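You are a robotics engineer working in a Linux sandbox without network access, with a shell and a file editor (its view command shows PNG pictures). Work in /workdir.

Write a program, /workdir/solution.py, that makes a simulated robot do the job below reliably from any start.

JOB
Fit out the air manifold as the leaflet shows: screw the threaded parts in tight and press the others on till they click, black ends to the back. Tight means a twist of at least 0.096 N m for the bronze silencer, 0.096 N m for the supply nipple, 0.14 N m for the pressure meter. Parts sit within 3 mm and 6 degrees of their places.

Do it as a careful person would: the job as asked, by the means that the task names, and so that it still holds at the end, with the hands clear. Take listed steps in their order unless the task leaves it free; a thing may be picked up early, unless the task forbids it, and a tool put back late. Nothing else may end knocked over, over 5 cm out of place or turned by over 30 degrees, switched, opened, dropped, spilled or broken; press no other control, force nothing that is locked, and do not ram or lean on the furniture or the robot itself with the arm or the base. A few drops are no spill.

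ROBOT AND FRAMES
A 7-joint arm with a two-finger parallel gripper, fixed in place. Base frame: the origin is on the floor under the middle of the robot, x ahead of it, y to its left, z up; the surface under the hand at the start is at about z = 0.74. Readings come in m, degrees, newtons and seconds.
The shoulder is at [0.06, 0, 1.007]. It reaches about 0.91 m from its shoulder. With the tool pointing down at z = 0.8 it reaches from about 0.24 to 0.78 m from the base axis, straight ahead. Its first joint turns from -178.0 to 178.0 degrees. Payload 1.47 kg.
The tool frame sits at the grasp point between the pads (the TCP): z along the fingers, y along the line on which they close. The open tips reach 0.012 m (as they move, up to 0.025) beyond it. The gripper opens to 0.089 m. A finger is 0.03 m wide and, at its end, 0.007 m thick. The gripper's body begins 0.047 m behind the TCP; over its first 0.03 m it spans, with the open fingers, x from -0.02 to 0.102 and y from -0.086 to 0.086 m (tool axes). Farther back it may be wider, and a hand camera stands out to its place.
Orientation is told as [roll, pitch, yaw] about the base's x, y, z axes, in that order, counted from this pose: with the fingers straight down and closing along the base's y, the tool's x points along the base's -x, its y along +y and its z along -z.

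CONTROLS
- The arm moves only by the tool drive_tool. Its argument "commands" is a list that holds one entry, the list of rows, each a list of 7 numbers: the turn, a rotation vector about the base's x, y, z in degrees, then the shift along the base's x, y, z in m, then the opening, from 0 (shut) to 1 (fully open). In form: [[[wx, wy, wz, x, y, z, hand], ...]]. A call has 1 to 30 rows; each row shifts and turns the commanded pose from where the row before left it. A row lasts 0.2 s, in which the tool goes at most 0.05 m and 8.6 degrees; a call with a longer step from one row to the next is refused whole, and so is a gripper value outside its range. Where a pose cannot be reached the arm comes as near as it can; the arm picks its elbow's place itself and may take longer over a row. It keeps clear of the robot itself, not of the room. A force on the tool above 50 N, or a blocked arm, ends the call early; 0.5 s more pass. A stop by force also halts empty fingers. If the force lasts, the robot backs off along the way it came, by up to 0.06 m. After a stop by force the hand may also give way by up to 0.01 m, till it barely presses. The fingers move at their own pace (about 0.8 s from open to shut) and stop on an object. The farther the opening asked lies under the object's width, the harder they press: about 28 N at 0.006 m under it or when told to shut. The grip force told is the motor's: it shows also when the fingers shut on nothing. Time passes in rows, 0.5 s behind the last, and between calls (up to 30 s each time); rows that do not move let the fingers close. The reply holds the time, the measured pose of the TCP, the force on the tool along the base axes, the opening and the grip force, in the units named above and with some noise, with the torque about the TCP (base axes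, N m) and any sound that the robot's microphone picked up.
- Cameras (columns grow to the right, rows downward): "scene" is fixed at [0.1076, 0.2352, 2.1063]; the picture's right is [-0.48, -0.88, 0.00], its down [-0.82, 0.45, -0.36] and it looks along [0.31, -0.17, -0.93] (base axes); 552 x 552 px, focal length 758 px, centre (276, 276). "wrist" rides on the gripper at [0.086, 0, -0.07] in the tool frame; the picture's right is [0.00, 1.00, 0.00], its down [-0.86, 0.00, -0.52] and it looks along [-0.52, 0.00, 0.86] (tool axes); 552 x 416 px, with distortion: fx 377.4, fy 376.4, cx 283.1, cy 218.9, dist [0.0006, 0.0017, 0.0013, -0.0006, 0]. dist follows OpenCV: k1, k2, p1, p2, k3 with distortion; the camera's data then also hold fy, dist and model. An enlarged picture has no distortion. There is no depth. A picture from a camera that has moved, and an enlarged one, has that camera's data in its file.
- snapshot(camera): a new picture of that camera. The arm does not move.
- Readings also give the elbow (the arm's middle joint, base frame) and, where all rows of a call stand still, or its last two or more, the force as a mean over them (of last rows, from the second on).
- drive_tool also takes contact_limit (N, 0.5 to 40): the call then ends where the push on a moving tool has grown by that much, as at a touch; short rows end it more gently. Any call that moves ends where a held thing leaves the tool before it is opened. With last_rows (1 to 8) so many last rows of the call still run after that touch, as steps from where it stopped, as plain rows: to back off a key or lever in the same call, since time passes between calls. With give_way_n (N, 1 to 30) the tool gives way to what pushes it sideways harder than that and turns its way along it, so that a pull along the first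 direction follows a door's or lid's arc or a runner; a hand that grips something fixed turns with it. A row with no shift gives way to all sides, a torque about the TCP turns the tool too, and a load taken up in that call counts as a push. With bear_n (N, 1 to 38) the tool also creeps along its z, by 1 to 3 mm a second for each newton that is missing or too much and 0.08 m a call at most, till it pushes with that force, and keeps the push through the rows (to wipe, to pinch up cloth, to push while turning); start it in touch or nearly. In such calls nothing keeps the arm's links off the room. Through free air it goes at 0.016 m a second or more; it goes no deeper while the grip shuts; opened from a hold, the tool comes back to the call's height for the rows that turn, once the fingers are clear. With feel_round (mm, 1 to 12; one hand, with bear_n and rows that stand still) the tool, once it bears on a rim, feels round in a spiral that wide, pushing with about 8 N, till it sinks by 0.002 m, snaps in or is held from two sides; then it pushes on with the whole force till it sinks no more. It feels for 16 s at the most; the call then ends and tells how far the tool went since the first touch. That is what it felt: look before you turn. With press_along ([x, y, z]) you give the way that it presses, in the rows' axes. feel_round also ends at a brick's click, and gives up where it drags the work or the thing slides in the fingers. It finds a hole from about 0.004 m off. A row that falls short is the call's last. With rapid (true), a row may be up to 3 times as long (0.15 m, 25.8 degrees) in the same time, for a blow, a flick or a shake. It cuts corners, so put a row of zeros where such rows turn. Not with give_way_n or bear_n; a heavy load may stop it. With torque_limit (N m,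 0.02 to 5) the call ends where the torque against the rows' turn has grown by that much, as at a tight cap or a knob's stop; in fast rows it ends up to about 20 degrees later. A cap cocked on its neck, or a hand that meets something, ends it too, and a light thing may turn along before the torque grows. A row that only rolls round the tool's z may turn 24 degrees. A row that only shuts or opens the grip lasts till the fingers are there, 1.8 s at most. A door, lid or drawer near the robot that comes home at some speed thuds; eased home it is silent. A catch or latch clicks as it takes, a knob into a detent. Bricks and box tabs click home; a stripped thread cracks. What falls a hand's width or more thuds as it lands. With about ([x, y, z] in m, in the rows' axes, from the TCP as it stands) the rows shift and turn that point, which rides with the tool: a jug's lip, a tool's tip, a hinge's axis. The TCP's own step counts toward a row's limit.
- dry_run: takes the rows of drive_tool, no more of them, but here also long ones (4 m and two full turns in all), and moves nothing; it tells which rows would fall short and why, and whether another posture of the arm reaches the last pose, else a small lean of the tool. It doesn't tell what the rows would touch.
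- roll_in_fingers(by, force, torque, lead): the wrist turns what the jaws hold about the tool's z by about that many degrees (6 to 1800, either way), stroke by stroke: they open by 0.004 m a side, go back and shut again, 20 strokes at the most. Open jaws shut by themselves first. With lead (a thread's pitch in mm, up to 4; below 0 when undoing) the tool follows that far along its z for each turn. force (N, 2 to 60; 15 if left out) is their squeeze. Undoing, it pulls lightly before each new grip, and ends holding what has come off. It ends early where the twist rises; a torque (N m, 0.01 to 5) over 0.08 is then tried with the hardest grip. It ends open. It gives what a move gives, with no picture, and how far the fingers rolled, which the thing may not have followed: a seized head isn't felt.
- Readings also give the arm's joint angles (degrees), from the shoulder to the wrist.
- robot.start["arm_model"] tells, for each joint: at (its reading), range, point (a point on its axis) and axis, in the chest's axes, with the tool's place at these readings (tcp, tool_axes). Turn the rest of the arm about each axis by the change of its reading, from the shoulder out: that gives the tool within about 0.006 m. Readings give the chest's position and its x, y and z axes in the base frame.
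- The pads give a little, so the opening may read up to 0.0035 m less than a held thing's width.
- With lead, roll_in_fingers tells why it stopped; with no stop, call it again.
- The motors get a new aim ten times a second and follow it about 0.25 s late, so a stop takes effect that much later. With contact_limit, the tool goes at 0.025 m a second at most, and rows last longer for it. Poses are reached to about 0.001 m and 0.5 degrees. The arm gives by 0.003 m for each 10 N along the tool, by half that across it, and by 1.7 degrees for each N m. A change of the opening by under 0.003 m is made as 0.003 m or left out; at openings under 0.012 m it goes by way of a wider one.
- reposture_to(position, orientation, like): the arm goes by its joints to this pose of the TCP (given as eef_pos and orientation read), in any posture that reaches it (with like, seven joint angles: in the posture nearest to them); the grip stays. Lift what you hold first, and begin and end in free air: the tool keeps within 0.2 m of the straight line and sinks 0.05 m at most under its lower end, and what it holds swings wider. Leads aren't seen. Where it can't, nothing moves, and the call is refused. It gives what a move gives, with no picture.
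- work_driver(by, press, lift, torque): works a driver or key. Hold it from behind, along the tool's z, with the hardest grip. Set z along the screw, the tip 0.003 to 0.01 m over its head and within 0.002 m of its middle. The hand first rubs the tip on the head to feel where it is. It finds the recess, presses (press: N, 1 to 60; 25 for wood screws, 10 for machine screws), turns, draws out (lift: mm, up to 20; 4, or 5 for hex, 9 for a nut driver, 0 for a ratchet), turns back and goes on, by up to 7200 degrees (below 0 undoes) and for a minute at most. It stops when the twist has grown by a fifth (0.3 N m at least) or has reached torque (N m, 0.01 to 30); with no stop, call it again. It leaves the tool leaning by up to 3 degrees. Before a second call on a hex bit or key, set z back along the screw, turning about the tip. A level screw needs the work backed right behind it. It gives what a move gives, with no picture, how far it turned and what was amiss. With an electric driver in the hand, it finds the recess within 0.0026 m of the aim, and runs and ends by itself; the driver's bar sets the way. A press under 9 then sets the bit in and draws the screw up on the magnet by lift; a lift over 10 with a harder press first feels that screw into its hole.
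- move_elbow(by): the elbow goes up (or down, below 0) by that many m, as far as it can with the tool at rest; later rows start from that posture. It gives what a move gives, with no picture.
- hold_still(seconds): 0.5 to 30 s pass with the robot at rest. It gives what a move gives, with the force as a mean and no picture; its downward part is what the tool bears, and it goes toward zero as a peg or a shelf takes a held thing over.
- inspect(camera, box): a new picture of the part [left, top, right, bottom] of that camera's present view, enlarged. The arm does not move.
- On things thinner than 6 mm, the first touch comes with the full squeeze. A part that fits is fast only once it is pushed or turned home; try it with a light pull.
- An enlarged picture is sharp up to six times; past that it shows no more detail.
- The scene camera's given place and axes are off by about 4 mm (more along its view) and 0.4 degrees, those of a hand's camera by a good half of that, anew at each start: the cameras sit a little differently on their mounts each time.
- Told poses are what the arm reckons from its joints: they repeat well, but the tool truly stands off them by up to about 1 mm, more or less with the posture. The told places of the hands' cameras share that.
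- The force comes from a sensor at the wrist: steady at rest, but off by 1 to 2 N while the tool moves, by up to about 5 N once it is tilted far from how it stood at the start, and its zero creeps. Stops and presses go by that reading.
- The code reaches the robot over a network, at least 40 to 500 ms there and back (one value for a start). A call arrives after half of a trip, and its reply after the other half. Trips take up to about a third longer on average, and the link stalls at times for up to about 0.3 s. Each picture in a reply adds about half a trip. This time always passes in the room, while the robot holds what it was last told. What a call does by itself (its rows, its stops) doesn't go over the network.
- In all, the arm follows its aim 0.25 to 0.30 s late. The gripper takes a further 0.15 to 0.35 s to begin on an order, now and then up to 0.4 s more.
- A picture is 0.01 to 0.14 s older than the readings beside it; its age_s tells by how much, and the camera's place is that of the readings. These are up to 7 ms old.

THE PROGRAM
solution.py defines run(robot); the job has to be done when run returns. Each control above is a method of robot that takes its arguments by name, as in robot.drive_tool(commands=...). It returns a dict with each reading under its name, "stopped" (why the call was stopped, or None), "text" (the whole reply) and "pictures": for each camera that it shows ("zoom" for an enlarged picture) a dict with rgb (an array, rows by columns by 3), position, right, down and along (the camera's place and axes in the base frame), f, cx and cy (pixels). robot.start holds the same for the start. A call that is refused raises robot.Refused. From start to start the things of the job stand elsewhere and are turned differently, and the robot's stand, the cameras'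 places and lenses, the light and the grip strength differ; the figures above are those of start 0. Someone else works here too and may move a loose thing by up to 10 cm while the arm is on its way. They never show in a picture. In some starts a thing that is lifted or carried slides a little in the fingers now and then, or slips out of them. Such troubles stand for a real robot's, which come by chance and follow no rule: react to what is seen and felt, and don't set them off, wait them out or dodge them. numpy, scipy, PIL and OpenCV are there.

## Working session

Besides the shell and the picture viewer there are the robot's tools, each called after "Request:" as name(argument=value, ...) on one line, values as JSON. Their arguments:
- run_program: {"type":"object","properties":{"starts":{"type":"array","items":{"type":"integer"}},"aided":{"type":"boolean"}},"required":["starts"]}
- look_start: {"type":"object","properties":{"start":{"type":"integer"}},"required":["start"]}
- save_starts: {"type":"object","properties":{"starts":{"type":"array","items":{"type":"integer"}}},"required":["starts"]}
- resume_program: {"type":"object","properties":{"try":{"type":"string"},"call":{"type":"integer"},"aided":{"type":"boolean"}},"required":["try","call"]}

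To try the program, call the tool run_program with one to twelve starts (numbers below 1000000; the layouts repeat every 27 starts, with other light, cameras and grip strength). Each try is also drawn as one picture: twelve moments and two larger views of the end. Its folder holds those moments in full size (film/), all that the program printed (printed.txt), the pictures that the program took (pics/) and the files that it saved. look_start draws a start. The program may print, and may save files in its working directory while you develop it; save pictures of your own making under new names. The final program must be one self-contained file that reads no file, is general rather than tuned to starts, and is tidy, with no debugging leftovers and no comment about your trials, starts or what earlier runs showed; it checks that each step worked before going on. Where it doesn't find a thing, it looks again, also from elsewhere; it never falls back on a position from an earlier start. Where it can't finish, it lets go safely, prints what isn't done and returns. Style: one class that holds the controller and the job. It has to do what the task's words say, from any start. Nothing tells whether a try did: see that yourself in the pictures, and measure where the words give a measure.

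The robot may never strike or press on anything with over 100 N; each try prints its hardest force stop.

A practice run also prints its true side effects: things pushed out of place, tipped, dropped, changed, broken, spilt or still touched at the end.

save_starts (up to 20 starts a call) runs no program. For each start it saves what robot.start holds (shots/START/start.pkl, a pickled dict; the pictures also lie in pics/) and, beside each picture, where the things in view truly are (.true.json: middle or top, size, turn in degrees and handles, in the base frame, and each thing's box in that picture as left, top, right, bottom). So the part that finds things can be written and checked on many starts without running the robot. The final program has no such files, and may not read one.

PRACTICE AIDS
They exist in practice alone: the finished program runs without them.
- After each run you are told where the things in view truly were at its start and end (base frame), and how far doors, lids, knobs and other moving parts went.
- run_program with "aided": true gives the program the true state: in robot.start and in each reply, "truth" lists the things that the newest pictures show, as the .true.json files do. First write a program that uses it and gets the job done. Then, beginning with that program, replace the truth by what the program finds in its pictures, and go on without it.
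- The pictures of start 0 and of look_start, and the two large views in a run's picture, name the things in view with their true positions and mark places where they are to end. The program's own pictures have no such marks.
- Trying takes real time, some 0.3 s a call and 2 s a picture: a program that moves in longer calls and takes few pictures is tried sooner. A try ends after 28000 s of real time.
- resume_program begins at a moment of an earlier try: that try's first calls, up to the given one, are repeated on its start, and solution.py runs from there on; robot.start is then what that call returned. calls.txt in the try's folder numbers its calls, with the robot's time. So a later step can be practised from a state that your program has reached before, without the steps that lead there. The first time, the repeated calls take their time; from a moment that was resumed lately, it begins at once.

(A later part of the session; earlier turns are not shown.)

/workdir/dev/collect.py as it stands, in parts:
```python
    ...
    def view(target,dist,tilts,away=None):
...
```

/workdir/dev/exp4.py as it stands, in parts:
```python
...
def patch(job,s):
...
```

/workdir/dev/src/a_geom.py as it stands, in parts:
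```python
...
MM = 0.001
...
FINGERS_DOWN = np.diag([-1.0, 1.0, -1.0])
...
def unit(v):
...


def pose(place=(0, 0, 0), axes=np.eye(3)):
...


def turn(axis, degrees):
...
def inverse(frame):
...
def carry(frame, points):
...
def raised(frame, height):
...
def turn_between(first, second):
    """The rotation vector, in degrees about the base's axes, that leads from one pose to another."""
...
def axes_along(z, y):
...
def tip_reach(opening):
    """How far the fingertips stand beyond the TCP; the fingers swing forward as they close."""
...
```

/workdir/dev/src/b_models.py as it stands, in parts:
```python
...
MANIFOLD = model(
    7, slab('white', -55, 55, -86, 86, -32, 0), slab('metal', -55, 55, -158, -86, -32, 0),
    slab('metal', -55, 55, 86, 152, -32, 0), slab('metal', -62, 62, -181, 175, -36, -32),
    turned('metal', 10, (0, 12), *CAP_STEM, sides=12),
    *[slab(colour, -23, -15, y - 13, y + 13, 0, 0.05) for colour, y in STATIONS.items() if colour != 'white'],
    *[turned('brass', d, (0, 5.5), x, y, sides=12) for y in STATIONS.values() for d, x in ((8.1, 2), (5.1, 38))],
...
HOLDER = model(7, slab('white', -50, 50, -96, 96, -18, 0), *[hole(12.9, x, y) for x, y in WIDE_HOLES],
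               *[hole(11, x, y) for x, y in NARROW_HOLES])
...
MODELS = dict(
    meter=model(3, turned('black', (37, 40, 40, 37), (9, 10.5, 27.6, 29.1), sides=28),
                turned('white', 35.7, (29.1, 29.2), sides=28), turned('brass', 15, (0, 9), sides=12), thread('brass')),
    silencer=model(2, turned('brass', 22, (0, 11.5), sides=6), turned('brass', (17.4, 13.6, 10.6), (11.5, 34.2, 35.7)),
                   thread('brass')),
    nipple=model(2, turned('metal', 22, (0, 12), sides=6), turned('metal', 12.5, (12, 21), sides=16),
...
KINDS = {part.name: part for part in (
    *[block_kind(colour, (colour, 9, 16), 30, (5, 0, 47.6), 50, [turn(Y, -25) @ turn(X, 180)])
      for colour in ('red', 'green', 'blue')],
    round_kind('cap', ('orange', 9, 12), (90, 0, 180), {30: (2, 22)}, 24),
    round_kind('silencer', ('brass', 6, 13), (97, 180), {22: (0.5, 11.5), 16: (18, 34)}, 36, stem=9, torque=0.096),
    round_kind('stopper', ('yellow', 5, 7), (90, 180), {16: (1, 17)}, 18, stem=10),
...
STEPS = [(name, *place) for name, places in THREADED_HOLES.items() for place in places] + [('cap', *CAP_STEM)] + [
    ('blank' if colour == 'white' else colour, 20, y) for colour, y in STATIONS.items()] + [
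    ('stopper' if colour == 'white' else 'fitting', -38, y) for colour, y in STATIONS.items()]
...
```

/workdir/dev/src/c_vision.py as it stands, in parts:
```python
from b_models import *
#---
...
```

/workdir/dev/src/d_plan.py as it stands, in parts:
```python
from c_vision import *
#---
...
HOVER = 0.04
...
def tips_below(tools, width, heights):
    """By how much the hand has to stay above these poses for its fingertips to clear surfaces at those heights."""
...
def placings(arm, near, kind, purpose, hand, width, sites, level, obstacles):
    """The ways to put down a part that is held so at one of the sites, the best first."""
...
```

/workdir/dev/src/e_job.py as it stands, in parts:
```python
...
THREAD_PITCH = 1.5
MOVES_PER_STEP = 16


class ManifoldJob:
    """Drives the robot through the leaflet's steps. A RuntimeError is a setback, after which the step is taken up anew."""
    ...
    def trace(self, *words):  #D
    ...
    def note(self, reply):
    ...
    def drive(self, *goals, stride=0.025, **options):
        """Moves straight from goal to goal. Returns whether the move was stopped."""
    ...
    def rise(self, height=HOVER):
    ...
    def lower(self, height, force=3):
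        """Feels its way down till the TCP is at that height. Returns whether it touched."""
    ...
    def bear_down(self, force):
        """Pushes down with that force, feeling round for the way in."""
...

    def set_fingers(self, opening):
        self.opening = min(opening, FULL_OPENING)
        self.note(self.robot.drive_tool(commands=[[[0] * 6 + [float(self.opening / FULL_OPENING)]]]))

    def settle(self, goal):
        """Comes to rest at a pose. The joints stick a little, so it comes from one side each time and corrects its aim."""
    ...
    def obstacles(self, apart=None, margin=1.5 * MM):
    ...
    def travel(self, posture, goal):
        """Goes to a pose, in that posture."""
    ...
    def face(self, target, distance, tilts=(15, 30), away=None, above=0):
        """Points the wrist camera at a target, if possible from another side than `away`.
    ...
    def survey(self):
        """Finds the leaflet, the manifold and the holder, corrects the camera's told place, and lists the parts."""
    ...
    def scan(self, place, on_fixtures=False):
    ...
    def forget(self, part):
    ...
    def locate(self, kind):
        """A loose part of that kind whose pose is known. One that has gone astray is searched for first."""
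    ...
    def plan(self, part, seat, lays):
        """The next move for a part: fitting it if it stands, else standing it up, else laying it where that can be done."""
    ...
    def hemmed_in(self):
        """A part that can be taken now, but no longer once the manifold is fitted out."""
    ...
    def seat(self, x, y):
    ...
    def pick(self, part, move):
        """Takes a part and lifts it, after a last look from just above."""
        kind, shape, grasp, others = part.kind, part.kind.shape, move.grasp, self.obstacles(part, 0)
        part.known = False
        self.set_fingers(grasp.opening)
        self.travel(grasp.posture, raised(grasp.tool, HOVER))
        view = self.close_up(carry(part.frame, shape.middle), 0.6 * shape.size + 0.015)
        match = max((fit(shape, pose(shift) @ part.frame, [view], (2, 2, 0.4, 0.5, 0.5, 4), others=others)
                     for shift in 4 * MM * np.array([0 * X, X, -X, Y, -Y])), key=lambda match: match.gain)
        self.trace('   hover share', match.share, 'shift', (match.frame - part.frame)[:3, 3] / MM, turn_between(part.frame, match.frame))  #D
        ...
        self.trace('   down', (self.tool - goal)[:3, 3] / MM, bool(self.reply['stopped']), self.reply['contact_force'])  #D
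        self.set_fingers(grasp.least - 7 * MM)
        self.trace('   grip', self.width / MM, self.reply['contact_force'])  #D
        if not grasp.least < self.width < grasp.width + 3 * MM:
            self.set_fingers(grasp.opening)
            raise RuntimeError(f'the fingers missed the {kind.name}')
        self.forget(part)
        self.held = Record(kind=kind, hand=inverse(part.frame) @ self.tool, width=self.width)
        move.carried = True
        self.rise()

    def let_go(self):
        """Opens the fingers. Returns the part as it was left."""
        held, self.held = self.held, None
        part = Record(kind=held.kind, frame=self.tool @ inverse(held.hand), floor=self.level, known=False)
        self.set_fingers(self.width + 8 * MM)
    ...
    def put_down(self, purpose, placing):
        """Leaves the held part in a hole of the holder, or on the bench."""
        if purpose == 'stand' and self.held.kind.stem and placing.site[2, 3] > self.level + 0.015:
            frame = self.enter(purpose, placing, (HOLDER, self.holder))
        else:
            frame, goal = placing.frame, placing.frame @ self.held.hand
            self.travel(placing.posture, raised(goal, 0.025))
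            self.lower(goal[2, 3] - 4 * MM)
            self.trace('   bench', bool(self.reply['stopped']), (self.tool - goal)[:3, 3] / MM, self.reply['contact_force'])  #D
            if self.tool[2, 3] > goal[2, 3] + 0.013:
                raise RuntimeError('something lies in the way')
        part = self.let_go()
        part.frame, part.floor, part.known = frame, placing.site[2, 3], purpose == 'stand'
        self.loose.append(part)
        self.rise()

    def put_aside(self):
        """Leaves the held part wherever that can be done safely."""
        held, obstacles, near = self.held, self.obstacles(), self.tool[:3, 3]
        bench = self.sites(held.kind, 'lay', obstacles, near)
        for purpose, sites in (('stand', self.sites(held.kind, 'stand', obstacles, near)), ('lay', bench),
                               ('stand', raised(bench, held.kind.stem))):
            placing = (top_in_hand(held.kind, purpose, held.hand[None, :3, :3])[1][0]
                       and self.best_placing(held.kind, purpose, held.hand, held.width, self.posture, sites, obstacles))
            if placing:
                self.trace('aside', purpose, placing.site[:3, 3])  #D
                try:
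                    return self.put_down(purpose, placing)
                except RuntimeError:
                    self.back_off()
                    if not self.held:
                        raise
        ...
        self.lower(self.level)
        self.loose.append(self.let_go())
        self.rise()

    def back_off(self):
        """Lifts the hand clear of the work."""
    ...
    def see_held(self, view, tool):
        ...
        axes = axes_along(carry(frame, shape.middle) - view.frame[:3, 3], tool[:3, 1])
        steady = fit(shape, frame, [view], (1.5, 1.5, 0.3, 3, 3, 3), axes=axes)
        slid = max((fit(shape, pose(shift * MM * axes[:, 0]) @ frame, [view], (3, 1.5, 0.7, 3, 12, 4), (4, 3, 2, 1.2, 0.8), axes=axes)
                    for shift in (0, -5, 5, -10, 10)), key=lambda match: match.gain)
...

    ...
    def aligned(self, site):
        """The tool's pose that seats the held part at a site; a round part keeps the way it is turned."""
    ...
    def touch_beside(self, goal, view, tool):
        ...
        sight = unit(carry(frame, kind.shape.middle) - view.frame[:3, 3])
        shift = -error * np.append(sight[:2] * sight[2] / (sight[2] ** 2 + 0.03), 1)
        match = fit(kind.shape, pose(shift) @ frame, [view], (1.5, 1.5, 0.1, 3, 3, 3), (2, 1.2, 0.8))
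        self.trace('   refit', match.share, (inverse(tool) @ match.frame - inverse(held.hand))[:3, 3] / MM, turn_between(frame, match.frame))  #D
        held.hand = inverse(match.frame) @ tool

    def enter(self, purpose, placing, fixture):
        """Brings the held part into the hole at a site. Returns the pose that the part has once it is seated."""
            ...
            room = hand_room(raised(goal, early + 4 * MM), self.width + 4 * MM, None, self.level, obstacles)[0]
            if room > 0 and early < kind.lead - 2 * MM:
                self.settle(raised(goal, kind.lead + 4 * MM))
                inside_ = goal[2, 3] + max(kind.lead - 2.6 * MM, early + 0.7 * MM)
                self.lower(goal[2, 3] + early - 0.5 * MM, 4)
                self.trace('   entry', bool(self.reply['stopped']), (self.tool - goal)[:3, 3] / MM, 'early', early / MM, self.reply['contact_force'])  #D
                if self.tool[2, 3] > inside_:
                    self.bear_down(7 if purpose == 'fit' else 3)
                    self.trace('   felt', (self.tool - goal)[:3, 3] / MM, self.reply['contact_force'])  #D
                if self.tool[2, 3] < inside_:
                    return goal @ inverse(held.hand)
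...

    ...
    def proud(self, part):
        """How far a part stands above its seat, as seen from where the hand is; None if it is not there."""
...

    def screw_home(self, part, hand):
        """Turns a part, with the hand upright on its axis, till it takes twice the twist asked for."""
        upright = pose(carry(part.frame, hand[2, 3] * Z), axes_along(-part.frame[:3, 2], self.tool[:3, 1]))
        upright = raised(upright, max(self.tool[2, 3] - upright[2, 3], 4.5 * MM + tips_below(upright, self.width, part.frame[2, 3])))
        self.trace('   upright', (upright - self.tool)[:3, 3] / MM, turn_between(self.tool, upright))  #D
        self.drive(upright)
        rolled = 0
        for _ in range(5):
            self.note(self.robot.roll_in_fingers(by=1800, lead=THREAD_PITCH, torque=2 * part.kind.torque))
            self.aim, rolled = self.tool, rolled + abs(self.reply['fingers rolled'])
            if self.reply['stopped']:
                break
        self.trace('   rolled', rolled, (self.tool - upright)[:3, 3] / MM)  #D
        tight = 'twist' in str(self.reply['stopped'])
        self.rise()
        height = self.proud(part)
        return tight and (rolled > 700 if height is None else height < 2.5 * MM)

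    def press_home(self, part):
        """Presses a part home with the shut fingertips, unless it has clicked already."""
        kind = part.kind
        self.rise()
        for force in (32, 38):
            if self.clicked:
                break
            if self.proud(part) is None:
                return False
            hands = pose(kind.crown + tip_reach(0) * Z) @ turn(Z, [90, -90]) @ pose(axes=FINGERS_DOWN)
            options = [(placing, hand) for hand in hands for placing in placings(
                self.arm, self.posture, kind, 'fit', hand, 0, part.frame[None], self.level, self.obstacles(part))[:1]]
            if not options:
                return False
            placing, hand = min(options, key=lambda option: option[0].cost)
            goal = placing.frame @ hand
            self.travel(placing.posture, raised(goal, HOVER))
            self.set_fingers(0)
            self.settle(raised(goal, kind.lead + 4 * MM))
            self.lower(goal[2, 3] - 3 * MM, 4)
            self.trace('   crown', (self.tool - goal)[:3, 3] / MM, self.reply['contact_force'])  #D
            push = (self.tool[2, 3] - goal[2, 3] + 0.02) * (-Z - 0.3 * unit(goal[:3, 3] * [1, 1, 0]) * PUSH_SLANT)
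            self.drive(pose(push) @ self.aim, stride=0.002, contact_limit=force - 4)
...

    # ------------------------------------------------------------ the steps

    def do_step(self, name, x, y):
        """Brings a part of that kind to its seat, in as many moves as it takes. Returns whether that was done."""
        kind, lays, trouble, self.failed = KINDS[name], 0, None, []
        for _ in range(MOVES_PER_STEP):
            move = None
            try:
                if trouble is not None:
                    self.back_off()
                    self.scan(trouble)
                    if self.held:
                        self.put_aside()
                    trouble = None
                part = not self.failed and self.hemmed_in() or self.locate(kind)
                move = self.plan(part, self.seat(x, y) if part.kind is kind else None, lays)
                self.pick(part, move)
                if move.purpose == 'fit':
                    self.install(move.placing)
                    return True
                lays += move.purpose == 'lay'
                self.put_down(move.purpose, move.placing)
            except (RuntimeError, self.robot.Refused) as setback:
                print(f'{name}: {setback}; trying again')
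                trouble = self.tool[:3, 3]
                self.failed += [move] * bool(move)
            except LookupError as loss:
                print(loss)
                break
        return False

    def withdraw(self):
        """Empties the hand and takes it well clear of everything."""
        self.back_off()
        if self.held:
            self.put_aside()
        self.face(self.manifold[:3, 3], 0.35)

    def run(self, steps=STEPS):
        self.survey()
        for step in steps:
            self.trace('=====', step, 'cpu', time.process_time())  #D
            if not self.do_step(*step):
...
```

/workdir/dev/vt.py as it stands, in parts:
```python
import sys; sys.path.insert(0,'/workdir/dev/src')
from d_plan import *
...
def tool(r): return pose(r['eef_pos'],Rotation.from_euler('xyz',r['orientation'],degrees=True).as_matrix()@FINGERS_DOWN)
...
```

```bash
cd /workdir; rm -rf dev/src_old4; cp -r dev/src dev/src_old4; python3 - <<'E'
import re
p='dev/src/e_job.py'; s=open(p).read()
def rep(a,b,n=1):
    global s
    assert s.count(a)==n,(a,s.count(a))
    s=s.replace(a,b)
# push
rep('''    def set_fingers(self, opening):
''','''    def push(self, line):
        """Pushes along a line, harder by stages, till a click is heard. The arm yields askew, so each stage corrects its aim."""
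        zero = np.array(self.reply['contact_force'])
        for _ in range(9):
            felt = zero - self.reply['contact_force']
            wanted = line * min(HARDEST_PUSH, felt @ line + 9)
            stopped = self.drive(pose((wanted - felt) * ARM_YIELD) @ self.aim, stride=0.002)
            self.trace('   push', self.tool[:3, 3] / MM, self.reply['contact_force'])  #D
            if stopped or self.clicked:
                break

    def set_fingers(self, opening):
''')
rep('''MOVES_PER_STEP = 16
''','''HARDEST_PUSH = 38
ARM_YIELD = 0.7 * MM
MOVES_PER_STEP = 16
''')
a=s.index('    def screw_home('); b=s.index('    # ------------------------------------------------------------ the steps')
s=s[:a]+'''    def screw_home(self, part, hand):
        """Turns a part, with the hand upright on its axis, till it takes twice the twist asked for."""
        upright = pose(carry(part.frame, hand[2, 3] * Z), axes_along(-part.frame[:3, 2], self.tool[:3, 1]))
        upright = raised(upright, max(self.tool[2, 3] - upright[2, 3], 4.5 * MM + tips_below(upright, self.width, part.frame[2, 3])))
        self.trace('   upright', (upright - self.tool)[:3, 3] / MM, turn_between(self.tool, upright))  #D
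        self.drive(upright)
        rolled = 0
        for _ in range(4):
            self.note(self.robot.roll_in_fingers(by=1800, lead=THREAD_PITCH, torque=2 * part.kind.torque))
            self.aim, rolled = self.tool, rolled + abs(self.reply['fingers rolled'])
            tight = 'twist' in str(self.reply['stopped'])
            if tight:
                break
        self.trace('   rolled', rolled, (self.tool - upright)[:3, 3] / MM)  #D
        self.rise()
        height = self.proud(part)
        return tight and (rolled > 700 if height is None else height < 2.5 * MM)

    def press_home(self, part):
        """Presses a part home with the shut fingertips, unless it has clicked already."""
        kind = part.kind
        self.rise()
        height = self.proud(part)
        hands = pose(kind.crown + tip_reach(0) * Z) @ turn(Z, [90, -90]) @ pose(axes=FINGERS_DOWN)
        for _ in range(2):
            if self.clicked or height is None:
                break
            options = [(placing, hand) for hand in hands for placing in placings(
                self.arm, self.posture, kind, 'fit', hand, 0, part.frame[None], self.level, self.obstacles(part))[:1]]
            if not options:
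                break
            placing, hand = min(options, key=lambda option: option[0].cost)
            goal = placing.frame @ hand
            self.travel(placing.posture, raised(goal, HOVER))
            self.set_fingers(0)
            self.settle(raised(goal, kind.lead + 4 * MM))
            if self.lower(goal[2, 3] - 3 * MM, 4):
                self.trace('   crown', (self.tool - goal)[:3, 3] / MM, self.reply['contact_force'])  #D
                self.push(-unit(part.frame[:3, :3] @ (kind.crown * [1.6, 1.6, 1])))
            self.drive(raised(goal, HOVER), stride=0.012)
            height = self.proud(part)
        return self.clicked and (height is None or height < 3 * MM)

    def make_fast(self, frame):
        """Lets go of the part in its seat, and screws or presses it home."""
        hand, part = self.held.hand, self.let_go()
        part.frame, part.floor = frame, frame[2, 3]
        self.loose.insert(0, part)
        if not (self.screw_home(part, hand) if part.kind.torque else self.press_home(part)):
            raise RuntimeError(f'the {part.kind.name} did not go home')
        self.forget(part)
        self.fitted.append(part)

    def install(self, placing):
        """Puts the held part into its place on the manifold and makes it fast."""
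        self.clicked = False
        frame = self.enter('fit', placing, (MANIFOLD, self.manifold))
        if not self.held.kind.torque and not self.clicked:
            if getattr(self, 'soft', False): return self.make_fast(frame)  #D
            self.bear_down(32)
        self.make_fast(frame)

'''+s[b:]
# pick: no lift inside; holds_fast
rep('''        """Takes a part and lifts it, after a last look from just above."""''','''        """Grips a part, after a last look from just above."""''')
rep('''        move.carried = True
        self.rise()
''','''        move.carried = True

    def holds_fast(self, seat):
        """Whether the gripped part is in that seat and withstands a light pull."""
        there = np.linalg.norm((self.tool @ inverse(self.held.hand) - seat)[:3, 3]) < 8 * MM
        return there and self.drive(raised(self.aim, 0.015), stride=0.002, contact_limit=6)
''')
rep('''        self.loose.append(part)
        self.rise()

    def put_aside''','''        self.loose.insert(0, part)
        self.rise()

    def put_aside''')
rep("        self.loose.append(self.let_go())\n","        self.loose.insert(0, self.let_go())\n")
rep("(1.5, 1.5, 0.3, 3, 3, 3), axes=axes)","(1.5, 1.5, 0.3, 1.5, 3, 1.5), axes=axes)")
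rep("(3, 1.5, 0.7, 3, 12, 4)","(3, 1.5, 0.7, 2, 12, 2)")
rep('''        shift = -error * np.append(sight[:2] * sight[2] / (sight[2] ** 2 + 0.03), 1)
        match = fit(kind.shape, pose(shift) @ frame, [view], (1.5, 1.5, 0.1, 3, 3, 3), (2, 1.2, 0.8))
        self.trace('   refit', match.share, (inverse(tool) @ match.frame - inverse(held.hand))[:3, 3] / MM, turn_between(frame, match.frame))  #D
        held.hand = inverse(match.frame) @ tool
''','''        frame = pose(-error * np.append(sight[:2] * sight[2] / (sight[2] ** 2 + 0.08), 1)) @ frame
        if abs(error) > MM:
            frame = fit(kind.shape, frame, [view], (1.5, 1.5, 0.1, 2, 2, 2), (2, 1.2, 0.8)).frame
            self.trace('   refit', (inverse(tool) @ frame - inverse(held.hand))[:3, 3] / MM, turn_between(tool @ inverse(held.hand), frame))  #D
        held.hand = inverse(frame) @ tool
''')
rep('''            if room > 0 and early < kind.lead - 2 * MM:
                self.settle(raised(goal, kind.lead + 4 * MM))
                inside_ = goal[2, 3] + max(kind.lead - 2.6 * MM, early + 0.7 * MM)
                self.lower(goal[2, 3] + early - 0.5 * MM, 4)
''','''            if room > 0 and early < kind.lead - (2 * MM if purpose == 'fit' else 0.5 * MM):
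                self.settle(raised(goal, kind.lead + 4 * MM))
                entered = goal[2, 3] + kind.lead - np.clip(kind.lead - early, 1.8 * MM, 2.6 * MM)
                self.lower(goal[2, 3] + max(early - 2.5 * MM, -0.5 * MM), 4)
''')
s=s.replace('> inside_','> entered').replace('< inside_','< entered')
a=s.index('    def do_step(')
s=s[:a]+'''    def do_step(self, name, x, y):
        """Brings a part of that kind to its seat, in as many moves as it takes. Returns whether that was done."""
        kind, seat, lays, trouble, self.failed = KINDS[name], self.seat(x, y), 0, None, []
        for _ in range(MOVES_PER_STEP):
            move = None
            try:
                if trouble is not None:
                    self.back_off()
                    self.scan(trouble)
                    if self.held:
                        self.put_aside()
                    trouble = None
                part = not self.failed and self.hemmed_in() or self.locate(kind)
                move = self.plan(part, seat if part.kind is kind else None, lays)
                self.pick(part, move)
                if self.holds_fast(seat):
                    self.trace('FAST')  #D
                    self.clicked = True
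                    self.make_fast(self.aligned(seat) @ inverse(self.held.hand))
                    return True
                self.rise()
                if move.purpose == 'fit':
                    self.install(move.placing)
                    return True
                lays += move.purpose == 'lay'
                self.put_down(move.purpose, move.placing)
            except (RuntimeError, self.robot.Refused) as setback:
                print(f'{name}: {setback}; trying again')
                trouble = self.tool[:3, 3]
                self.failed += [move] * bool(move)
            except LookupError as loss:
                print(loss)
                break
        self.empty_hand()
        return False

    def empty_hand(self):
        self.back_off()
        if self.held:
            self.put_aside()

    def run(self):
        undone = list(STEPS)
        undone = getattr(self, 'steps', undone)  #D
        try:
            self.survey()
            for step in list(undone):
                self.trace('=====', step, 'cpu', time.process_time())  #D
                if self.do_step(*step):
                    undone.remove(step)
            self.face(self.manifold[:3, 3], 0.35)
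        except (RuntimeError, self.robot.Refused) as setback:
            print(f'giving up: {setback}')
            self.back_off()
        print('not fitted: ' + ', '.join(name for name, _, _ in undone) if undone else 'all parts are fitted')


def run(robot):
    ManifoldJob(robot).run()
'''
open(p,'w').write(s)
p='dev/src/b_models.py'; s=open(p).read()
rep("(5, 0, 47.6)","(5.5, 0, 47.6)")
open(p,'w').write(s)
E
cat > dev/build.py <<'E'
"""build.py [out] [keep]: joins the sources; `keep` leaves the #D lines in"""
import sys,re
out=sys.argv[1] if len(sys.argv)>1 else '/workdir/solution.py'
text=''
for n in ('a_geom','b_models','c_vision','d_plan','e_job'):
    s=open(f'/workdir/dev/src/{n}.py').read()
    if '#---\n' in s: s=s.split('#---\n',1)[1]
    text+=s
text=''.join(l for l in text.splitlines(True) if not l.rstrip().endswith('#D'))
text=re.sub(r'\n{3,}(?=    \S)','\n\n',text); text=re.sub(r'\n{4,}','\n\n\n',text)
compile(text,out,'exec'); open(out,'w').write(text); print(out,len(text.splitlines()),'lines')
E
cat > dev/devrun.py <<'E'
import sys,os; sys.path.insert(0,'/workdir/dev/src')
import e_job
from e_job import *
import traceback
class Dev(ManifoldJob):
    n=0
    def keep(self,tag,view,*items):
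        self.n+=1; os.makedirs('k',exist_ok=True)
        t=self.reply['t']
        pickle.dump((Record(**{**vars(view),'rgb':np.uint8(view.rgb.clip(0,255)+.5)}),[([k for k,v in {**MODELS,'M':MANIFOLD,'H':HOLDER}.items() if v is s][0],f) for s,f in items],self.tool),open(f'k/{t:07.1f}_{self.n:03d}_{tag}.pkl','wb'))
def go(robot,steps=None,patch=None,cls=Dev):
    sys.stdout=open('out.txt','w',buffering=1)
    s=int(os.getcwd().split('start')[-1])
    job=cls(robot); job.number=s
    if patch: patch(job,s)
    if steps is not None: job.steps=[STEPS[i] for i in (steps(s) if callable(steps) else steps)]
    try: job.run()
    except Exception: traceback.print_exc(file=sys.stdout)
    job.trace('END cpu',time.process_time())
E
cat > solution.py <<'E'
import sys; sys.path.insert(0,'/workdir/dev')
import devrun
def run(robot):
    devrun.go(robot)
E
python3 dev/build.py /workdir/tmp/built.py; python3 -m pyflakes tmp/built.py 2>&1 | head; grep -n "SOFT\|PUSH_SLANT" dev/src/*.py; nproc; free -g | head -2; df -h /workdir | tail -1; du -sh runs
```

```text
/workdir/tmp/built.py 1555 lines
python3.13: No module named pyflakes
2
               total        used        free      shared  buff/cache   available
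Mem:               3           0           3           0           0           3
/dev/vda        252G  3.0G   79G   4% /
1.5G	runs
```

Request:
run_program(starts=[0,1,2,5,9,10,18,19,20,21,22,25], aided=true)

```text
start 0: the program ran to its end; ended at 2234 s after 1286 calls; force stops 0; side effects: none; picture: runs/017_start0/film.png
truly, at the start (base frame, m): red solenoid valve middle [0.488, 0.298, 0.752], turned 135.0 degrees; green solenoid valve middle [0.403, 0.034, 0.752], turned 38.0 degrees; blue solenoid valve middle [0.701, 0.326, 0.752], turned 114.0 degrees; blanking plate middle [0.592, 0.314, 0.749], turned 25.0 degrees; hose fitting middle [0.525, -0.446, 0.748], turned 179.0 degrees; hose fitting middle [0.428, -0.192, 0.748], turned -56.0 degrees; hose fitting middle [0.709, -0.283, 0.748], turned -35.0 degrees; port stopper middle [0.678, -0.151, 0.748], turned 169.0 degrees; bronze silencer middle [0.415, -0.097, 0.749], turned 128.0 degrees; bronze silencer middle [0.469, -0.352, 0.749], turned 26.0 degrees; supply nipple middle [0.659, -0.22, 0.75], turned 157.0 degrees; pressure meter middle [0.637, -0.294, 0.759], turned 175.0 degrees; regulator cap middle [0.686, -0.042, 0.752], turned 72.0 degrees
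truly, at the end (base frame, m): red solenoid valve middle [0.585, 0.063, 0.801], turned -90.0 degrees; green solenoid valve middle [0.359, 0.359, 0.765], turned 0.0 degrees; blue solenoid valve middle [0.585, -0.021, 0.801], turned -90.0 degrees; blanking plate middle [0.48, 0.279, 0.749], turned 90.0 degrees; hose fitting middle [0.527, -0.021, 0.782], turned -46.0 degrees; hose fitting middle [0.527, 0.021, 0.782], turned -41.0 degrees; hose fitting middle [0.527, 0.063, 0.782], turned -19.0 degrees; port stopper middle [0.527, -0.063, 0.78], turned 48.0 degrees; bronze silencer middle [0.602, -0.11, 0.79], turned -131.0 degrees; bronze silencer middle [0.528, -0.11, 0.79], turned 75.0 degrees; supply nipple middle [0.565, -0.141, 0.789], turned 61.0 degrees; pressure meter middle [0.535, 0.122, 0.786], turned -131.0 degrees; regulator cap middle [0.598, 0.12, 0.788], turned 94.0 degrees; valve block leaflet middle [0.855, 0.005, 0.873], turned -81.0 degrees

start 1: the program ran to its end; ended at 2212 s after 1265 calls; force stops 0; side effects: none; picture: runs/017_start1/film.png
truly, at the start (base frame, m): red solenoid valve middle [0.64, 0.372, 0.752], turned 102.0 degrees; green solenoid valve middle [0.491, 0.026, 0.752], turned -95.0 degrees; blue solenoid valve middle [0.707, 0.101, 0.752], turned -12.0 degrees; blanking plate middle [0.482, 0.139, 0.749], turned -145.0 degrees; hose fitting middle [0.584, -0.45, 0.748], turned -15.0 degrees; hose fitting middle [0.414, 0.008, 0.748], turned 35.0 degrees; hose fitting middle [0.85, -0.251, 0.748], turned 142.0 degrees; port stopper middle [0.488, -0.151, 0.748], turned -33.0 degrees; bronze silencer middle [0.714, -0.066, 0.749], turned -102.0 degrees; bronze silencer middle [0.708, -0.121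, 0.749], turned -21.0 degrees; supply nipple middle [0.75, -0.193, 0.75], turned -178.0 degrees; pressure meter middle [0.577, -0.148, 0.759], turned -25.0 degrees; regulator cap middle [0.705, 0.275, 0.752], turned -125.0 degrees
truly, at the end (base frame, m): red solenoid valve middle [0.635, 0.113, 0.801], turned -90.0 degrees; green solenoid valve middle [0.441, 0.283, 0.765], turned 90.0 degrees; blue solenoid valve middle [0.635, 0.029, 0.801], turned -90.0 degrees; blanking plate middle [0.361, 0.36, 0.749], turned -90.0 degrees; hose fitting middle [0.577, 0.113, 0.782], turned -79.0 degrees; hose fitting middle [0.577, 0.029, 0.782], turned 51.0 degrees; hose fitting middle [0.577, 0.071, 0.782], turned -84.0 degrees; port stopper middle [0.577, -0.013, 0.78], turned 35.0 degrees; bronze silencer middle [0.652, -0.06, 0.79], turned -150.0 degrees; bronze silencer middle [0.578, -0.06, 0.79], turned -134.0 degrees; supply nipple middle [0.615, -0.091, 0.789], turned 75.0 degrees; pressure meter middle [0.585, 0.172, 0.786], turned -8.0 degrees; regulator cap middle [0.648, 0.17, 0.788], turned -136.0 degrees; valve block leaflet middle [0.889, 0.099, 0.873], turned -81.0 degrees

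start 2: the program ran to its end; ended at 2226 s after 1261 calls; force stops 0; side effects: none; picture: runs/017_start2/film.png
truly, at the start (base frame, m): red solenoid valve middle [0.647, 0.175, 0.752], turned 43.0 degrees; green solenoid valve middle [0.539, 0.243, 0.752], turned -30.0 degrees; blue solenoid valve middle [0.355, 0.001, 0.752], turned -139.0 degrees; blanking plate middle [0.652, 0.285, 0.749], turned 45.0 degrees; hose fitting middle [0.683, -0.48, 0.748], turned -56.0 degrees; hose fitting middle [0.454, -0.261, 0.748], turned -127.0 degrees; hose fitting middle [0.731, -0.15, 0.748], turned -100.0 degrees; port stopper middle [0.386, -0.248, 0.748], turned 141.0 degrees; bronze silencer middle [0.551, -0.61, 0.749], turned 54.0 degrees; bronze silencer middle [0.439, -0.43, 0.749], turned -163.0 degrees; supply nipple middle [0.712, -0.398, 0.75], turned 103.0 degrees; pressure meter middle [0.446, -0.136, 0.759], turned -83.0 degrees; regulator cap middle [0.524, -0.226, 0.752], turned 137.0 degrees
truly, at the end (base frame, m): red solenoid valve middle [0.635, -0.087, 0.801], turned -90.0 degrees; green solenoid valve middle [0.482, 0.201, 0.765], turned 30.0 degrees; blue solenoid valve middle [0.635, -0.171, 0.801], turned -90.0 degrees; blanking plate middle [0.641, 0.16, 0.749], turned 90.0 degrees; hose fitting middle [0.577, -0.087, 0.782], turned -106.0 degrees; hose fitting middle [0.577, -0.129, 0.782], turned -107.0 degrees; hose fitting middle [0.577, -0.171, 0.782], turned -100.0 degrees; port stopper middle [0.577, -0.213, 0.78], turned -122.0 degrees; bronze silencer middle [0.652, -0.26, 0.79], turned -150.0 degrees; bronze silencer middle [0.578, -0.26, 0.79], turned -164.0 degrees; supply nipple middle [0.615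, -0.291, 0.789], turned -180.0 degrees; pressure meter middle [0.585, -0.028, 0.786], turned -60.0 degrees; regulator cap middle [0.648, -0.03, 0.788], turned -174.0 degrees; valve block leaflet middle [0.857, -0.122, 0.873], turned -90.0 degrees

start 5: the program ran to its end; ended at 2095 s after 1091 calls; force stops 0; side effects: none; picture: runs/017_start5/film.png
truly, at the start (base frame, m): red solenoid valve middle [0.565, 0.311, 0.752], turned -178.0 degrees; green solenoid valve middle [0.804, 0.398, 0.752], turned 130.0 degrees; blue solenoid valve middle [0.337, 0.382, 0.752], turned -135.0 degrees; blanking plate middle [0.648, 0.346, 0.749], turned -179.0 degrees; hose fitting middle [0.489, 0.088, 0.748], turned 124.0 degrees; hose fitting middle [0.672, -0.095, 0.748], turned 149.0 degrees; hose fitting middle [0.658, -0.227, 0.748], turned -156.0 degrees; port stopper middle [0.647, -0.304, 0.748], turned 54.0 degrees; bronze silencer middle [0.748, -0.376, 0.749], turned 119.0 degrees; bronze silencer middle [0.568, -0.396, 0.749], turned -121.0 degrees; supply nipple middle [0.772, -0.256, 0.75], turned -97.0 degrees; pressure meter middle [0.452, -0.3, 0.759], turned -59.0 degrees; regulator cap middle [0.605, 0.446, 0.752], turned -64.0 degrees
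truly, at the end (base frame, m): red solenoid valve middle [0.585, 0.113, 0.801], turned -90.0 degrees; green solenoid valve middle [0.585, 0.071, 0.801], turned -90.0 degrees; blue solenoid valve middle [0.4, 0.32, 0.765], turned -180.0 degrees; blanking plate middle [0.585, -0.013, 0.785], turned -90.0 degrees; hose fitting middle [0.527, 0.029, 0.782], turned 1.0 degrees; hose fitting middle [0.527, 0.071, 0.782], turned -41.0 degrees; hose fitting middle [0.527, 0.113, 0.782], turned -44.0 degrees; port stopper middle [0.527, -0.013, 0.78], turned -29.0 degrees; bronze silencer middle [0.528, -0.06, 0.79], turned -77.0 degrees; bronze silencer middle [0.602, -0.06, 0.79], turned 62.0 degrees; supply nipple middle [0.565, -0.091, 0.789], turned -73.0 degrees; pressure meter middle [0.535, 0.172, 0.786], turned 3.0 degrees; regulator cap middle [0.598, 0.17, 0.788], turned -89.0 degrees; valve block leaflet middle [0.821, 0.012, 0.873], turned -91.0 degrees

start 9: the program ran to its end; ended at 2190 s after 1270 calls; force stops 0; side effects: none; picture: runs/017_start9/film.png
truly, at the start (base frame, m): red solenoid valve middle [0.629, 0.305, 0.752], turned -112.0 degrees; green solenoid valve middle [0.72, -0.039, 0.752], turned 109.0 degrees; blue solenoid valve middle [0.759, 0.354, 0.752], turned 107.0 degrees; blanking plate middle [0.663, 0.196, 0.749], turned 27.0 degrees; hose fitting middle [0.442, -0.049, 0.748], turned 158.0 degrees; hose fitting middle [0.464, -0.397, 0.748], turned 171.0 degrees; hose fitting middle [0.553, -0.363, 0.748], turned 66.0 degrees; port stopper middle [0.503, -0.142, 0.748], turned 144.0 degrees; bronze silencer middle [0.592, -0.235, 0.752], turned -84.0 degrees; bronze silencer middle [0.789, -0.377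, 0.749], turned -23.0 degrees; supply nipple middle [0.723, -0.279, 0.75], turned 91.0 degrees; pressure meter middle [0.812, -0.287, 0.759], turned 137.0 degrees; regulator cap middle [0.522, 0.223, 0.752], turned -20.0 degrees
truly, at the end (base frame, m): red solenoid valve middle [0.635, 0.013, 0.801], turned -90.0 degrees; green solenoid valve middle [0.44, 0.28, 0.765], turned -90.0 degrees; blue solenoid valve middle [0.635, -0.071, 0.801], turned -90.0 degrees; blanking plate middle [0.399, 0.44, 0.749], turned 90.0 degrees; hose fitting middle [0.577, -0.029, 0.782], turned -75.0 degrees; hose fitting middle [0.577, -0.071, 0.782], turned -44.0 degrees; hose fitting middle [0.577, 0.013, 0.782], turned -62.0 degrees; port stopper middle [0.577, -0.113, 0.78], turned -114.0 degrees; bronze silencer middle [0.578, -0.16, 0.79], turned -132.0 degrees; bronze silencer middle [0.652, -0.16, 0.79], turned -149.0 degrees; supply nipple middle [0.615, -0.191, 0.789], turned 122.0 degrees; pressure meter middle [0.585, 0.072, 0.786], turned -123.0 degrees; regulator cap middle [0.648, 0.07, 0.788], turned -45.0 degrees; valve block leaflet middle [0.881, 0.007, 0.873], turned -93.0 degrees

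start 10: the program ran to its end; ended at 2332 s after 1220 calls; force stops 0; side effects: none; picture: runs/017_start10/film.png
truly, at the start (base frame, m): red solenoid valve middle [0.671, 0.382, 0.752], turned -52.0 degrees; green solenoid valve middle [0.795, 0.343, 0.752], turned 176.0 degrees; blue solenoid valve middle [0.46, 0.124, 0.752], turned -99.0 degrees; blanking plate middle [0.507, 0.472, 0.749], turned -116.0 degrees; hose fitting middle [0.709, -0.147, 0.748], turned -172.0 degrees; hose fitting middle [0.705, -0.068, 0.748], turned -57.0 degrees; hose fitting middle [0.532, -0.367, 0.748], turned 146.0 degrees; port stopper middle [0.751, -0.332, 0.748], turned -26.0 degrees; bronze silencer middle [0.418, 0.039, 0.749], turned -62.0 degrees; bronze silencer middle [0.835, -0.295, 0.749], turned -126.0 degrees; supply nipple middle [0.494, -0.024, 0.75], turned 90.0 degrees; pressure meter middle [0.642, -0.156, 0.755], turned -170.0 degrees; regulator cap middle [0.513, 0.26, 0.752], turned 53.0 degrees; valve block leaflet middle [0.86, -0.009, 0.873], turned -94.0 degrees
truly, at the end (base frame, m): red solenoid valve middle [0.635, 0.113, 0.801], turned -90.0 degrees; green solenoid valve middle [0.442, 0.279, 0.765], turned -1.0 degrees; blue solenoid valve middle [0.635, 0.029, 0.801], turned -90.0 degrees; blanking plate middle [0.361, 0.399, 0.749], turned -120.0 degrees; hose fitting middle [0.577, 0.029, 0.782], turned 47.0 degrees; hose fitting middle [0.577, 0.113, 0.782], turned -119.0 degrees; hose fitting middle [0.577, 0.071, 0.782], turned -85.0 degrees; port stopper middle [0.577, -0.013, 0.78], turned 46.0 degrees; bronze silencer middle [0.578, -0.06, 0.79], turned 74.0 degrees; bronze silencer middle [0.652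, -0.06, 0.79], turned -105.0 degrees; supply nipple middle [0.615, -0.091, 0.789], turned -91.0 degrees; pressure meter middle [0.585, 0.172, 0.786], turned 178.0 degrees; regulator cap middle [0.648, 0.17, 0.788], turned 40.0 degrees; valve block leaflet middle [0.86, -0.009, 0.873], turned -94.0 degrees

start 18: the program ran to its end; ended at 2513 s after 1395 calls; force stops 0; side effects: vb blank on the floor; picture: runs/017_start18/film.png
truly, at the start (base frame, m): red solenoid valve middle [0.667, 0.169, 0.752], turned 155.0 degrees; green solenoid valve middle [0.423, 0.181, 0.752], turned 91.0 degrees; blue solenoid valve middle [0.442, 0.359, 0.752], turned 88.0 degrees; blanking plate middle [0.605, 0.427, 0.749], turned -149.0 degrees; hose fitting middle [0.459, -0.119, 0.748], turned 14.0 degrees; hose fitting middle [0.436, -0.194, 0.748], turned 89.0 degrees; hose fitting middle [0.371, -0.273, 0.748], turned 1.0 degrees; port stopper middle [0.686, -0.337, 0.748], turned -59.0 degrees; bronze silencer middle [0.705, -0.259, 0.749], turned 99.0 degrees; bronze silencer middle [0.676, -0.128, 0.749], turned -114.0 degrees; supply nipple middle [0.518, -0.107, 0.75], turned -99.0 degrees; pressure meter middle [0.675, -0.02, 0.759], turned -101.0 degrees; regulator cap middle [0.606, 0.329, 0.752], turned -75.0 degrees
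truly, at the end (base frame, m): red solenoid valve middle [0.585, 0.163, 0.801], turned -90.0 degrees; green solenoid valve middle [0.36, -0.4, 0.765], turned 0.0 degrees; blue solenoid valve middle [0.585, 0.079, 0.801], turned -90.0 degrees; hose fitting middle [0.527, 0.163, 0.782], turned 5.0 degrees; hose fitting middle [0.527, 0.079, 0.782], turned 122.0 degrees; hose fitting middle [0.527, 0.121, 0.782], turned -1.0 degrees; port stopper middle [0.527, 0.037, 0.78], turned -29.0 degrees; bronze silencer middle [0.528, -0.01, 0.79], turned 86.0 degrees; bronze silencer middle [0.602, -0.01, 0.79], turned 76.0 degrees; supply nipple middle [0.565, -0.041, 0.789], turned 74.0 degrees; pressure meter middle [0.535, 0.222, 0.786], turned -71.0 degrees; regulator cap middle [0.598, 0.22, 0.788], turned -85.0 degrees; valve block leaflet middle [0.839, 0.107, 0.873], turned -84.0 degrees

start 19: the program ran to its end; ended at 2691 s after 1452 calls; force stops 0; side effects: none; picture: runs/017_start19/film.png
truly, at the start (base frame, m): red solenoid valve middle [0.592, 0.486, 0.752], turned -34.0 degrees; green solenoid valve middle [0.377, 0.127, 0.752], turned -105.0 degrees; blue solenoid valve middle [0.678, 0.39, 0.752], turned -176.0 degrees; blanking plate middle [0.455, 0.214, 0.749], turned -94.0 degrees; hose fitting middle [0.359, -0.095, 0.748], turned 57.0 degrees; hose fitting middle [0.682, -0.415, 0.748], turned -72.0 degrees; hose fitting middle [0.68, -0.233, 0.748], turned 97.0 degrees; port stopper middle [0.48, -0.332, 0.748], turned 102.0 degrees; bronze silencer middle [0.742, -0.2, 0.749], turned -63.0 degrees; bronze silencer middle [0.446, 0.066, 0.749], turned 120.0 degrees; supply nipple middle [0.658, -0.3, 0.75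], turned -8.0 degrees; pressure meter middle [0.392, -0.238, 0.759], turned -163.0 degrees; regulator cap middle [0.446, 0.283, 0.752], turned -29.0 degrees
truly, at the end (base frame, m): red solenoid valve middle [0.585, 0.163, 0.801], turned -90.0 degrees; green solenoid valve middle [0.356, 0.353, 0.765], turned 1.0 degrees; blue solenoid valve middle [0.585, 0.079, 0.801], turned -90.0 degrees; blanking plate middle [0.399, -0.441, 0.749], turned 150.0 degrees; hose fitting middle [0.527, 0.121, 0.782], turned 18.0 degrees; hose fitting middle [0.527, 0.163, 0.782], turned -15.0 degrees; hose fitting middle [0.527, 0.079, 0.782], turned 19.0 degrees; port stopper middle [0.527, 0.037, 0.78], turned 3.0 degrees; bronze silencer middle [0.528, -0.01, 0.79], turned -45.0 degrees; bronze silencer middle [0.602, -0.01, 0.79], turned -102.0 degrees; supply nipple middle [0.565, -0.041, 0.789], turned 91.0 degrees; pressure meter middle [0.535, 0.222, 0.786], turned 79.0 degrees; regulator cap middle [0.598, 0.22, 0.788], turned -61.0 degrees; valve block leaflet middle [0.816, 0.08, 0.873], turned -93.0 degrees

start 20: the program ran to its end; ended at 3270 s after 1823 calls; force stops 2, the hardest at 57 N; side effects: none; picture: runs/017_start20/film.png
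truly, at the start (base frame, m): red solenoid valve middle [0.609, 0.362, 0.752], turned -80.0 degrees; green solenoid valve middle [0.516, 0.227, 0.752], turned -142.0 degrees; blue solenoid valve middle [0.644, 0.249, 0.752], turned 138.0 degrees; blanking plate middle [0.504, 0.054, 0.749], turned 168.0 degrees; hose fitting middle [0.62, -0.437, 0.748], turned 38.0 degrees; hose fitting middle [0.543, -0.071, 0.748], turned -48.0 degrees; hose fitting middle [0.692, -0.249, 0.763], turned -44.0 degrees; port stopper middle [0.498, -0.109, 0.748], turned -91.0 degrees; bronze silencer middle [0.703, -0.479, 0.749], turned -179.0 degrees; bronze silencer middle [0.766, -0.087, 0.749], turned 164.0 degrees; supply nipple middle [0.57, -0.361, 0.75], turned 137.0 degrees; pressure meter middle [0.742, -0.26, 0.759], turned -107.0 degrees; regulator cap middle [0.796, 0.358, 0.752], turned 144.0 degrees
truly, at the end (base frame, m): red solenoid valve middle [0.685, 0.063, 0.801], turned -90.0 degrees; green solenoid valve middle [0.439, 0.359, 0.765], turned 90.0 degrees; blue solenoid valve middle [0.685, -0.021, 0.801], turned -90.0 degrees; blanking plate middle [0.478, 0.2, 0.749], turned -120.0 degrees; hose fitting middle [0.638, -0.25, 0.763], turned -108.0 degrees; hose fitting middle [0.543, -0.071, 0.748], turned -48.0 degrees; hose fitting middle [0.692, -0.247, 0.763], turned -55.0 degrees; port stopper middle [0.627, -0.063, 0.78], turned -119.0 degrees; bronze silencer middle [0.628, -0.11, 0.79], turned -132.0 degrees; bronze silencer middle [0.702, -0.11, 0.79], turned -149.0 degrees; supply nipple middle [0.658, -0.244, 0.768], turned 40.0 degrees; pressure meter middle [0.635, 0.122, 0.786], turned 9.0 degrees; regulator cap middle [0.698, 0.12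, 0.788], turned -125.0 degrees; valve block leaflet middle [0.948, 0.03, 0.873], turned -100.0 degrees

start 21: the program ran to its end; ended at 2700 s after 1558 calls; force stops 0; side effects: none; picture: runs/017_start21/film.png
truly, at the start (base frame, m): red solenoid valve middle [0.549, 0.357, 0.752], turned -55.0 degrees; green solenoid valve middle [0.66, 0.293, 0.752], turned -120.0 degrees; blue solenoid valve middle [0.553, 0.258, 0.752], turned -4.0 degrees; blanking plate middle [0.411, 0.095, 0.749], turned -36.0 degrees; hose fitting middle [0.522, -0.083, 0.748], turned 75.0 degrees; hose fitting middle [0.791, -0.163, 0.748], turned -107.0 degrees; hose fitting middle [0.519, -0.164, 0.748], turned -8.0 degrees; port stopper middle [0.736, -0.189, 0.748], turned 18.0 degrees; bronze silencer middle [0.75, 0.155, 0.749], turned -76.0 degrees; bronze silencer middle [0.6, -0.431, 0.749], turned -162.0 degrees; supply nipple middle [0.447, -0.12, 0.75], turned 16.0 degrees; pressure meter middle [0.744, 0.023, 0.759], turned 84.0 degrees; regulator cap middle [0.788, 0.371, 0.752], turned 167.0 degrees
truly, at the end (base frame, m): red solenoid valve middle [0.635, 0.113, 0.801], turned -90.0 degrees; green solenoid valve middle [0.4, 0.321, 0.765], turned 90.0 degrees; blue solenoid valve middle [0.635, 0.029, 0.801], turned -90.0 degrees; blanking plate middle [0.441, -0.28, 0.749], turned 0.0 degrees; hose fitting middle [0.577, 0.113, 0.782], turned -57.0 degrees; hose fitting middle [0.577, 0.071, 0.782], turned -78.0 degrees; hose fitting middle [0.577, 0.029, 0.782], turned 68.0 degrees; port stopper middle [0.577, -0.013, 0.78], turned -100.0 degrees; bronze silencer middle [0.578, -0.06, 0.79], turned 138.0 degrees; bronze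 silencer middle [0.652, -0.06, 0.79], turned -104.0 degrees; supply nipple middle [0.615, -0.091, 0.789], turned -31.0 degrees; pressure meter middle [0.585, 0.172, 0.786], turned 108.0 degrees; regulator cap middle [0.648, 0.17, 0.788], turned -106.0 degrees; valve block leaflet middle [0.901, 0.098, 0.873], turned -93.0 degrees

start 22: the program ran to its end; ended at 2480 s after 1377 calls; force stops 0; side effects: none; picture: runs/017_start22/film.png
truly, at the start (base frame, m): red solenoid valve middle [0.383, 0.279, 0.752], turned 165.0 degrees; green solenoid valve middle [0.671, 0.128, 0.752], turned 26.0 degrees; blue solenoid valve middle [0.584, 0.288, 0.752], turned -16.0 degrees; blanking plate middle [0.481, 0.39, 0.749], turned 147.0 degrees; hose fitting middle [0.376, -0.485, 0.748], turned 60.0 degrees; hose fitting middle [0.465, -0.341, 0.748], turned -28.0 degrees; hose fitting middle [0.352, -0.283, 0.748], turned 86.0 degrees; port stopper middle [0.772, -0.313, 0.748], turned 106.0 degrees; bronze silencer middle [0.671, -0.156, 0.749], turned -114.0 degrees; supply nipple middle [0.756, -0.265, 0.75], turned 25.0 degrees; pressure meter middle [0.766, -0.484, 0.759], turned 38.0 degrees; regulator cap middle [0.419, 0.196, 0.752], turned -127.0 degrees; valve block leaflet middle [0.83, -0.003, 0.873], turned -85.0 degrees
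truly, at the end (base frame, m): red solenoid valve middle [0.585, 0.013, 0.801], turned -90.0 degrees; green solenoid valve middle [0.359, 0.279, 0.765], turned 60.0 degrees; blue solenoid valve middle [0.585, -0.071, 0.801], turned -90.0 degrees; blanking plate middle [0.519, 0.24, 0.749], turned -150.0 degrees; hose fitting middle [0.527, -0.071, 0.782], turned 60.0 degrees; hose fitting middle [0.527, 0.013, 0.782], turned -47.0 degrees; hose fitting middle [0.527, -0.029, 0.782], turned 31.0 degrees; port stopper middle [0.527, -0.113, 0.78], turned -9.0 degrees; bronze silencer middle [0.602, -0.16, 0.79], turned -130.0 degrees; bronze silencer middle [0.528, -0.16, 0.79], turned 59.0 degrees; supply nipple middle [0.565, -0.191, 0.789], turned -123.0 degrees; pressure meter middle [0.535, 0.072, 0.786], turned 24.0 degrees; regulator cap middle [0.598, 0.07, 0.788], turned -171.0 degrees; valve block leaflet middle [0.83, -0.003, 0.873], turned -85.0 degrees

start 25: the program ran to its end; ended at 2702 s after 1255 calls; force stops 0; side effects: none; picture: runs/017_start25/film.png
truly, at the start (base frame, m): red solenoid valve middle [0.555, 0.365, 0.752], turned 42.0 degrees; green solenoid valve middle [0.348, 0.291, 0.752], turned -147.0 degrees; blue solenoid valve middle [0.656, 0.373, 0.752], turned 26.0 degrees; blanking plate middle [0.341, 0.134, 0.749], turned 7.0 degrees; hose fitting middle [0.541, -0.072, 0.753], turned 15.0 degrees; hose fitting middle [0.471, 0.024, 0.748], turned 101.0 degrees; hose fitting middle [0.504, -0.22, 0.748], turned 78.0 degrees; port stopper middle [0.607, -0.099, 0.748], turned 35.0 degrees; bronze silencer middle [0.679, 0.099, 0.749], turned 2.0 degrees; bronze silencer middle [0.379, -0.092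, 0.749], turned -149.0 degrees; supply nipple middle [0.442, -0.15, 0.75], turned -61.0 degrees; pressure meter middle [0.693, -0.328, 0.759], turned -126.0 degrees; regulator cap middle [0.69, 0.245, 0.752], turned 112.0 degrees
truly, at the end (base frame, m): red solenoid valve middle [0.585, 0.163, 0.801], turned -90.0 degrees; green solenoid valve middle [0.402, 0.36, 0.765], turned 180.0 degrees; blue solenoid valve middle [0.585, 0.079, 0.801], turned -90.0 degrees; blanking plate middle [0.401, -0.319, 0.749], turned -30.0 degrees; hose fitting middle [0.527, 0.163, 0.782], turned -7.0 degrees; hose fitting middle [0.527, 0.121, 0.782], turned 31.0 degrees; hose fitting middle [0.527, 0.079, 0.782], turned -63.0 degrees; port stopper middle [0.527, 0.037, 0.78], turned 37.0 degrees; bronze silencer middle [0.602, -0.01, 0.79], turned -88.0 degrees; bronze silencer middle [0.528, -0.01, 0.79], turned -103.0 degrees; supply nipple middle [0.565, -0.041, 0.789], turned 1.0 degrees; pressure meter middle [0.535, 0.222, 0.786], turned -71.0 degrees; regulator cap middle [0.598, 0.22, 0.788], turned 120.0 degrees; valve block leaflet middle [0.855, 0.094, 0.873], turned -97.0 degrees
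```

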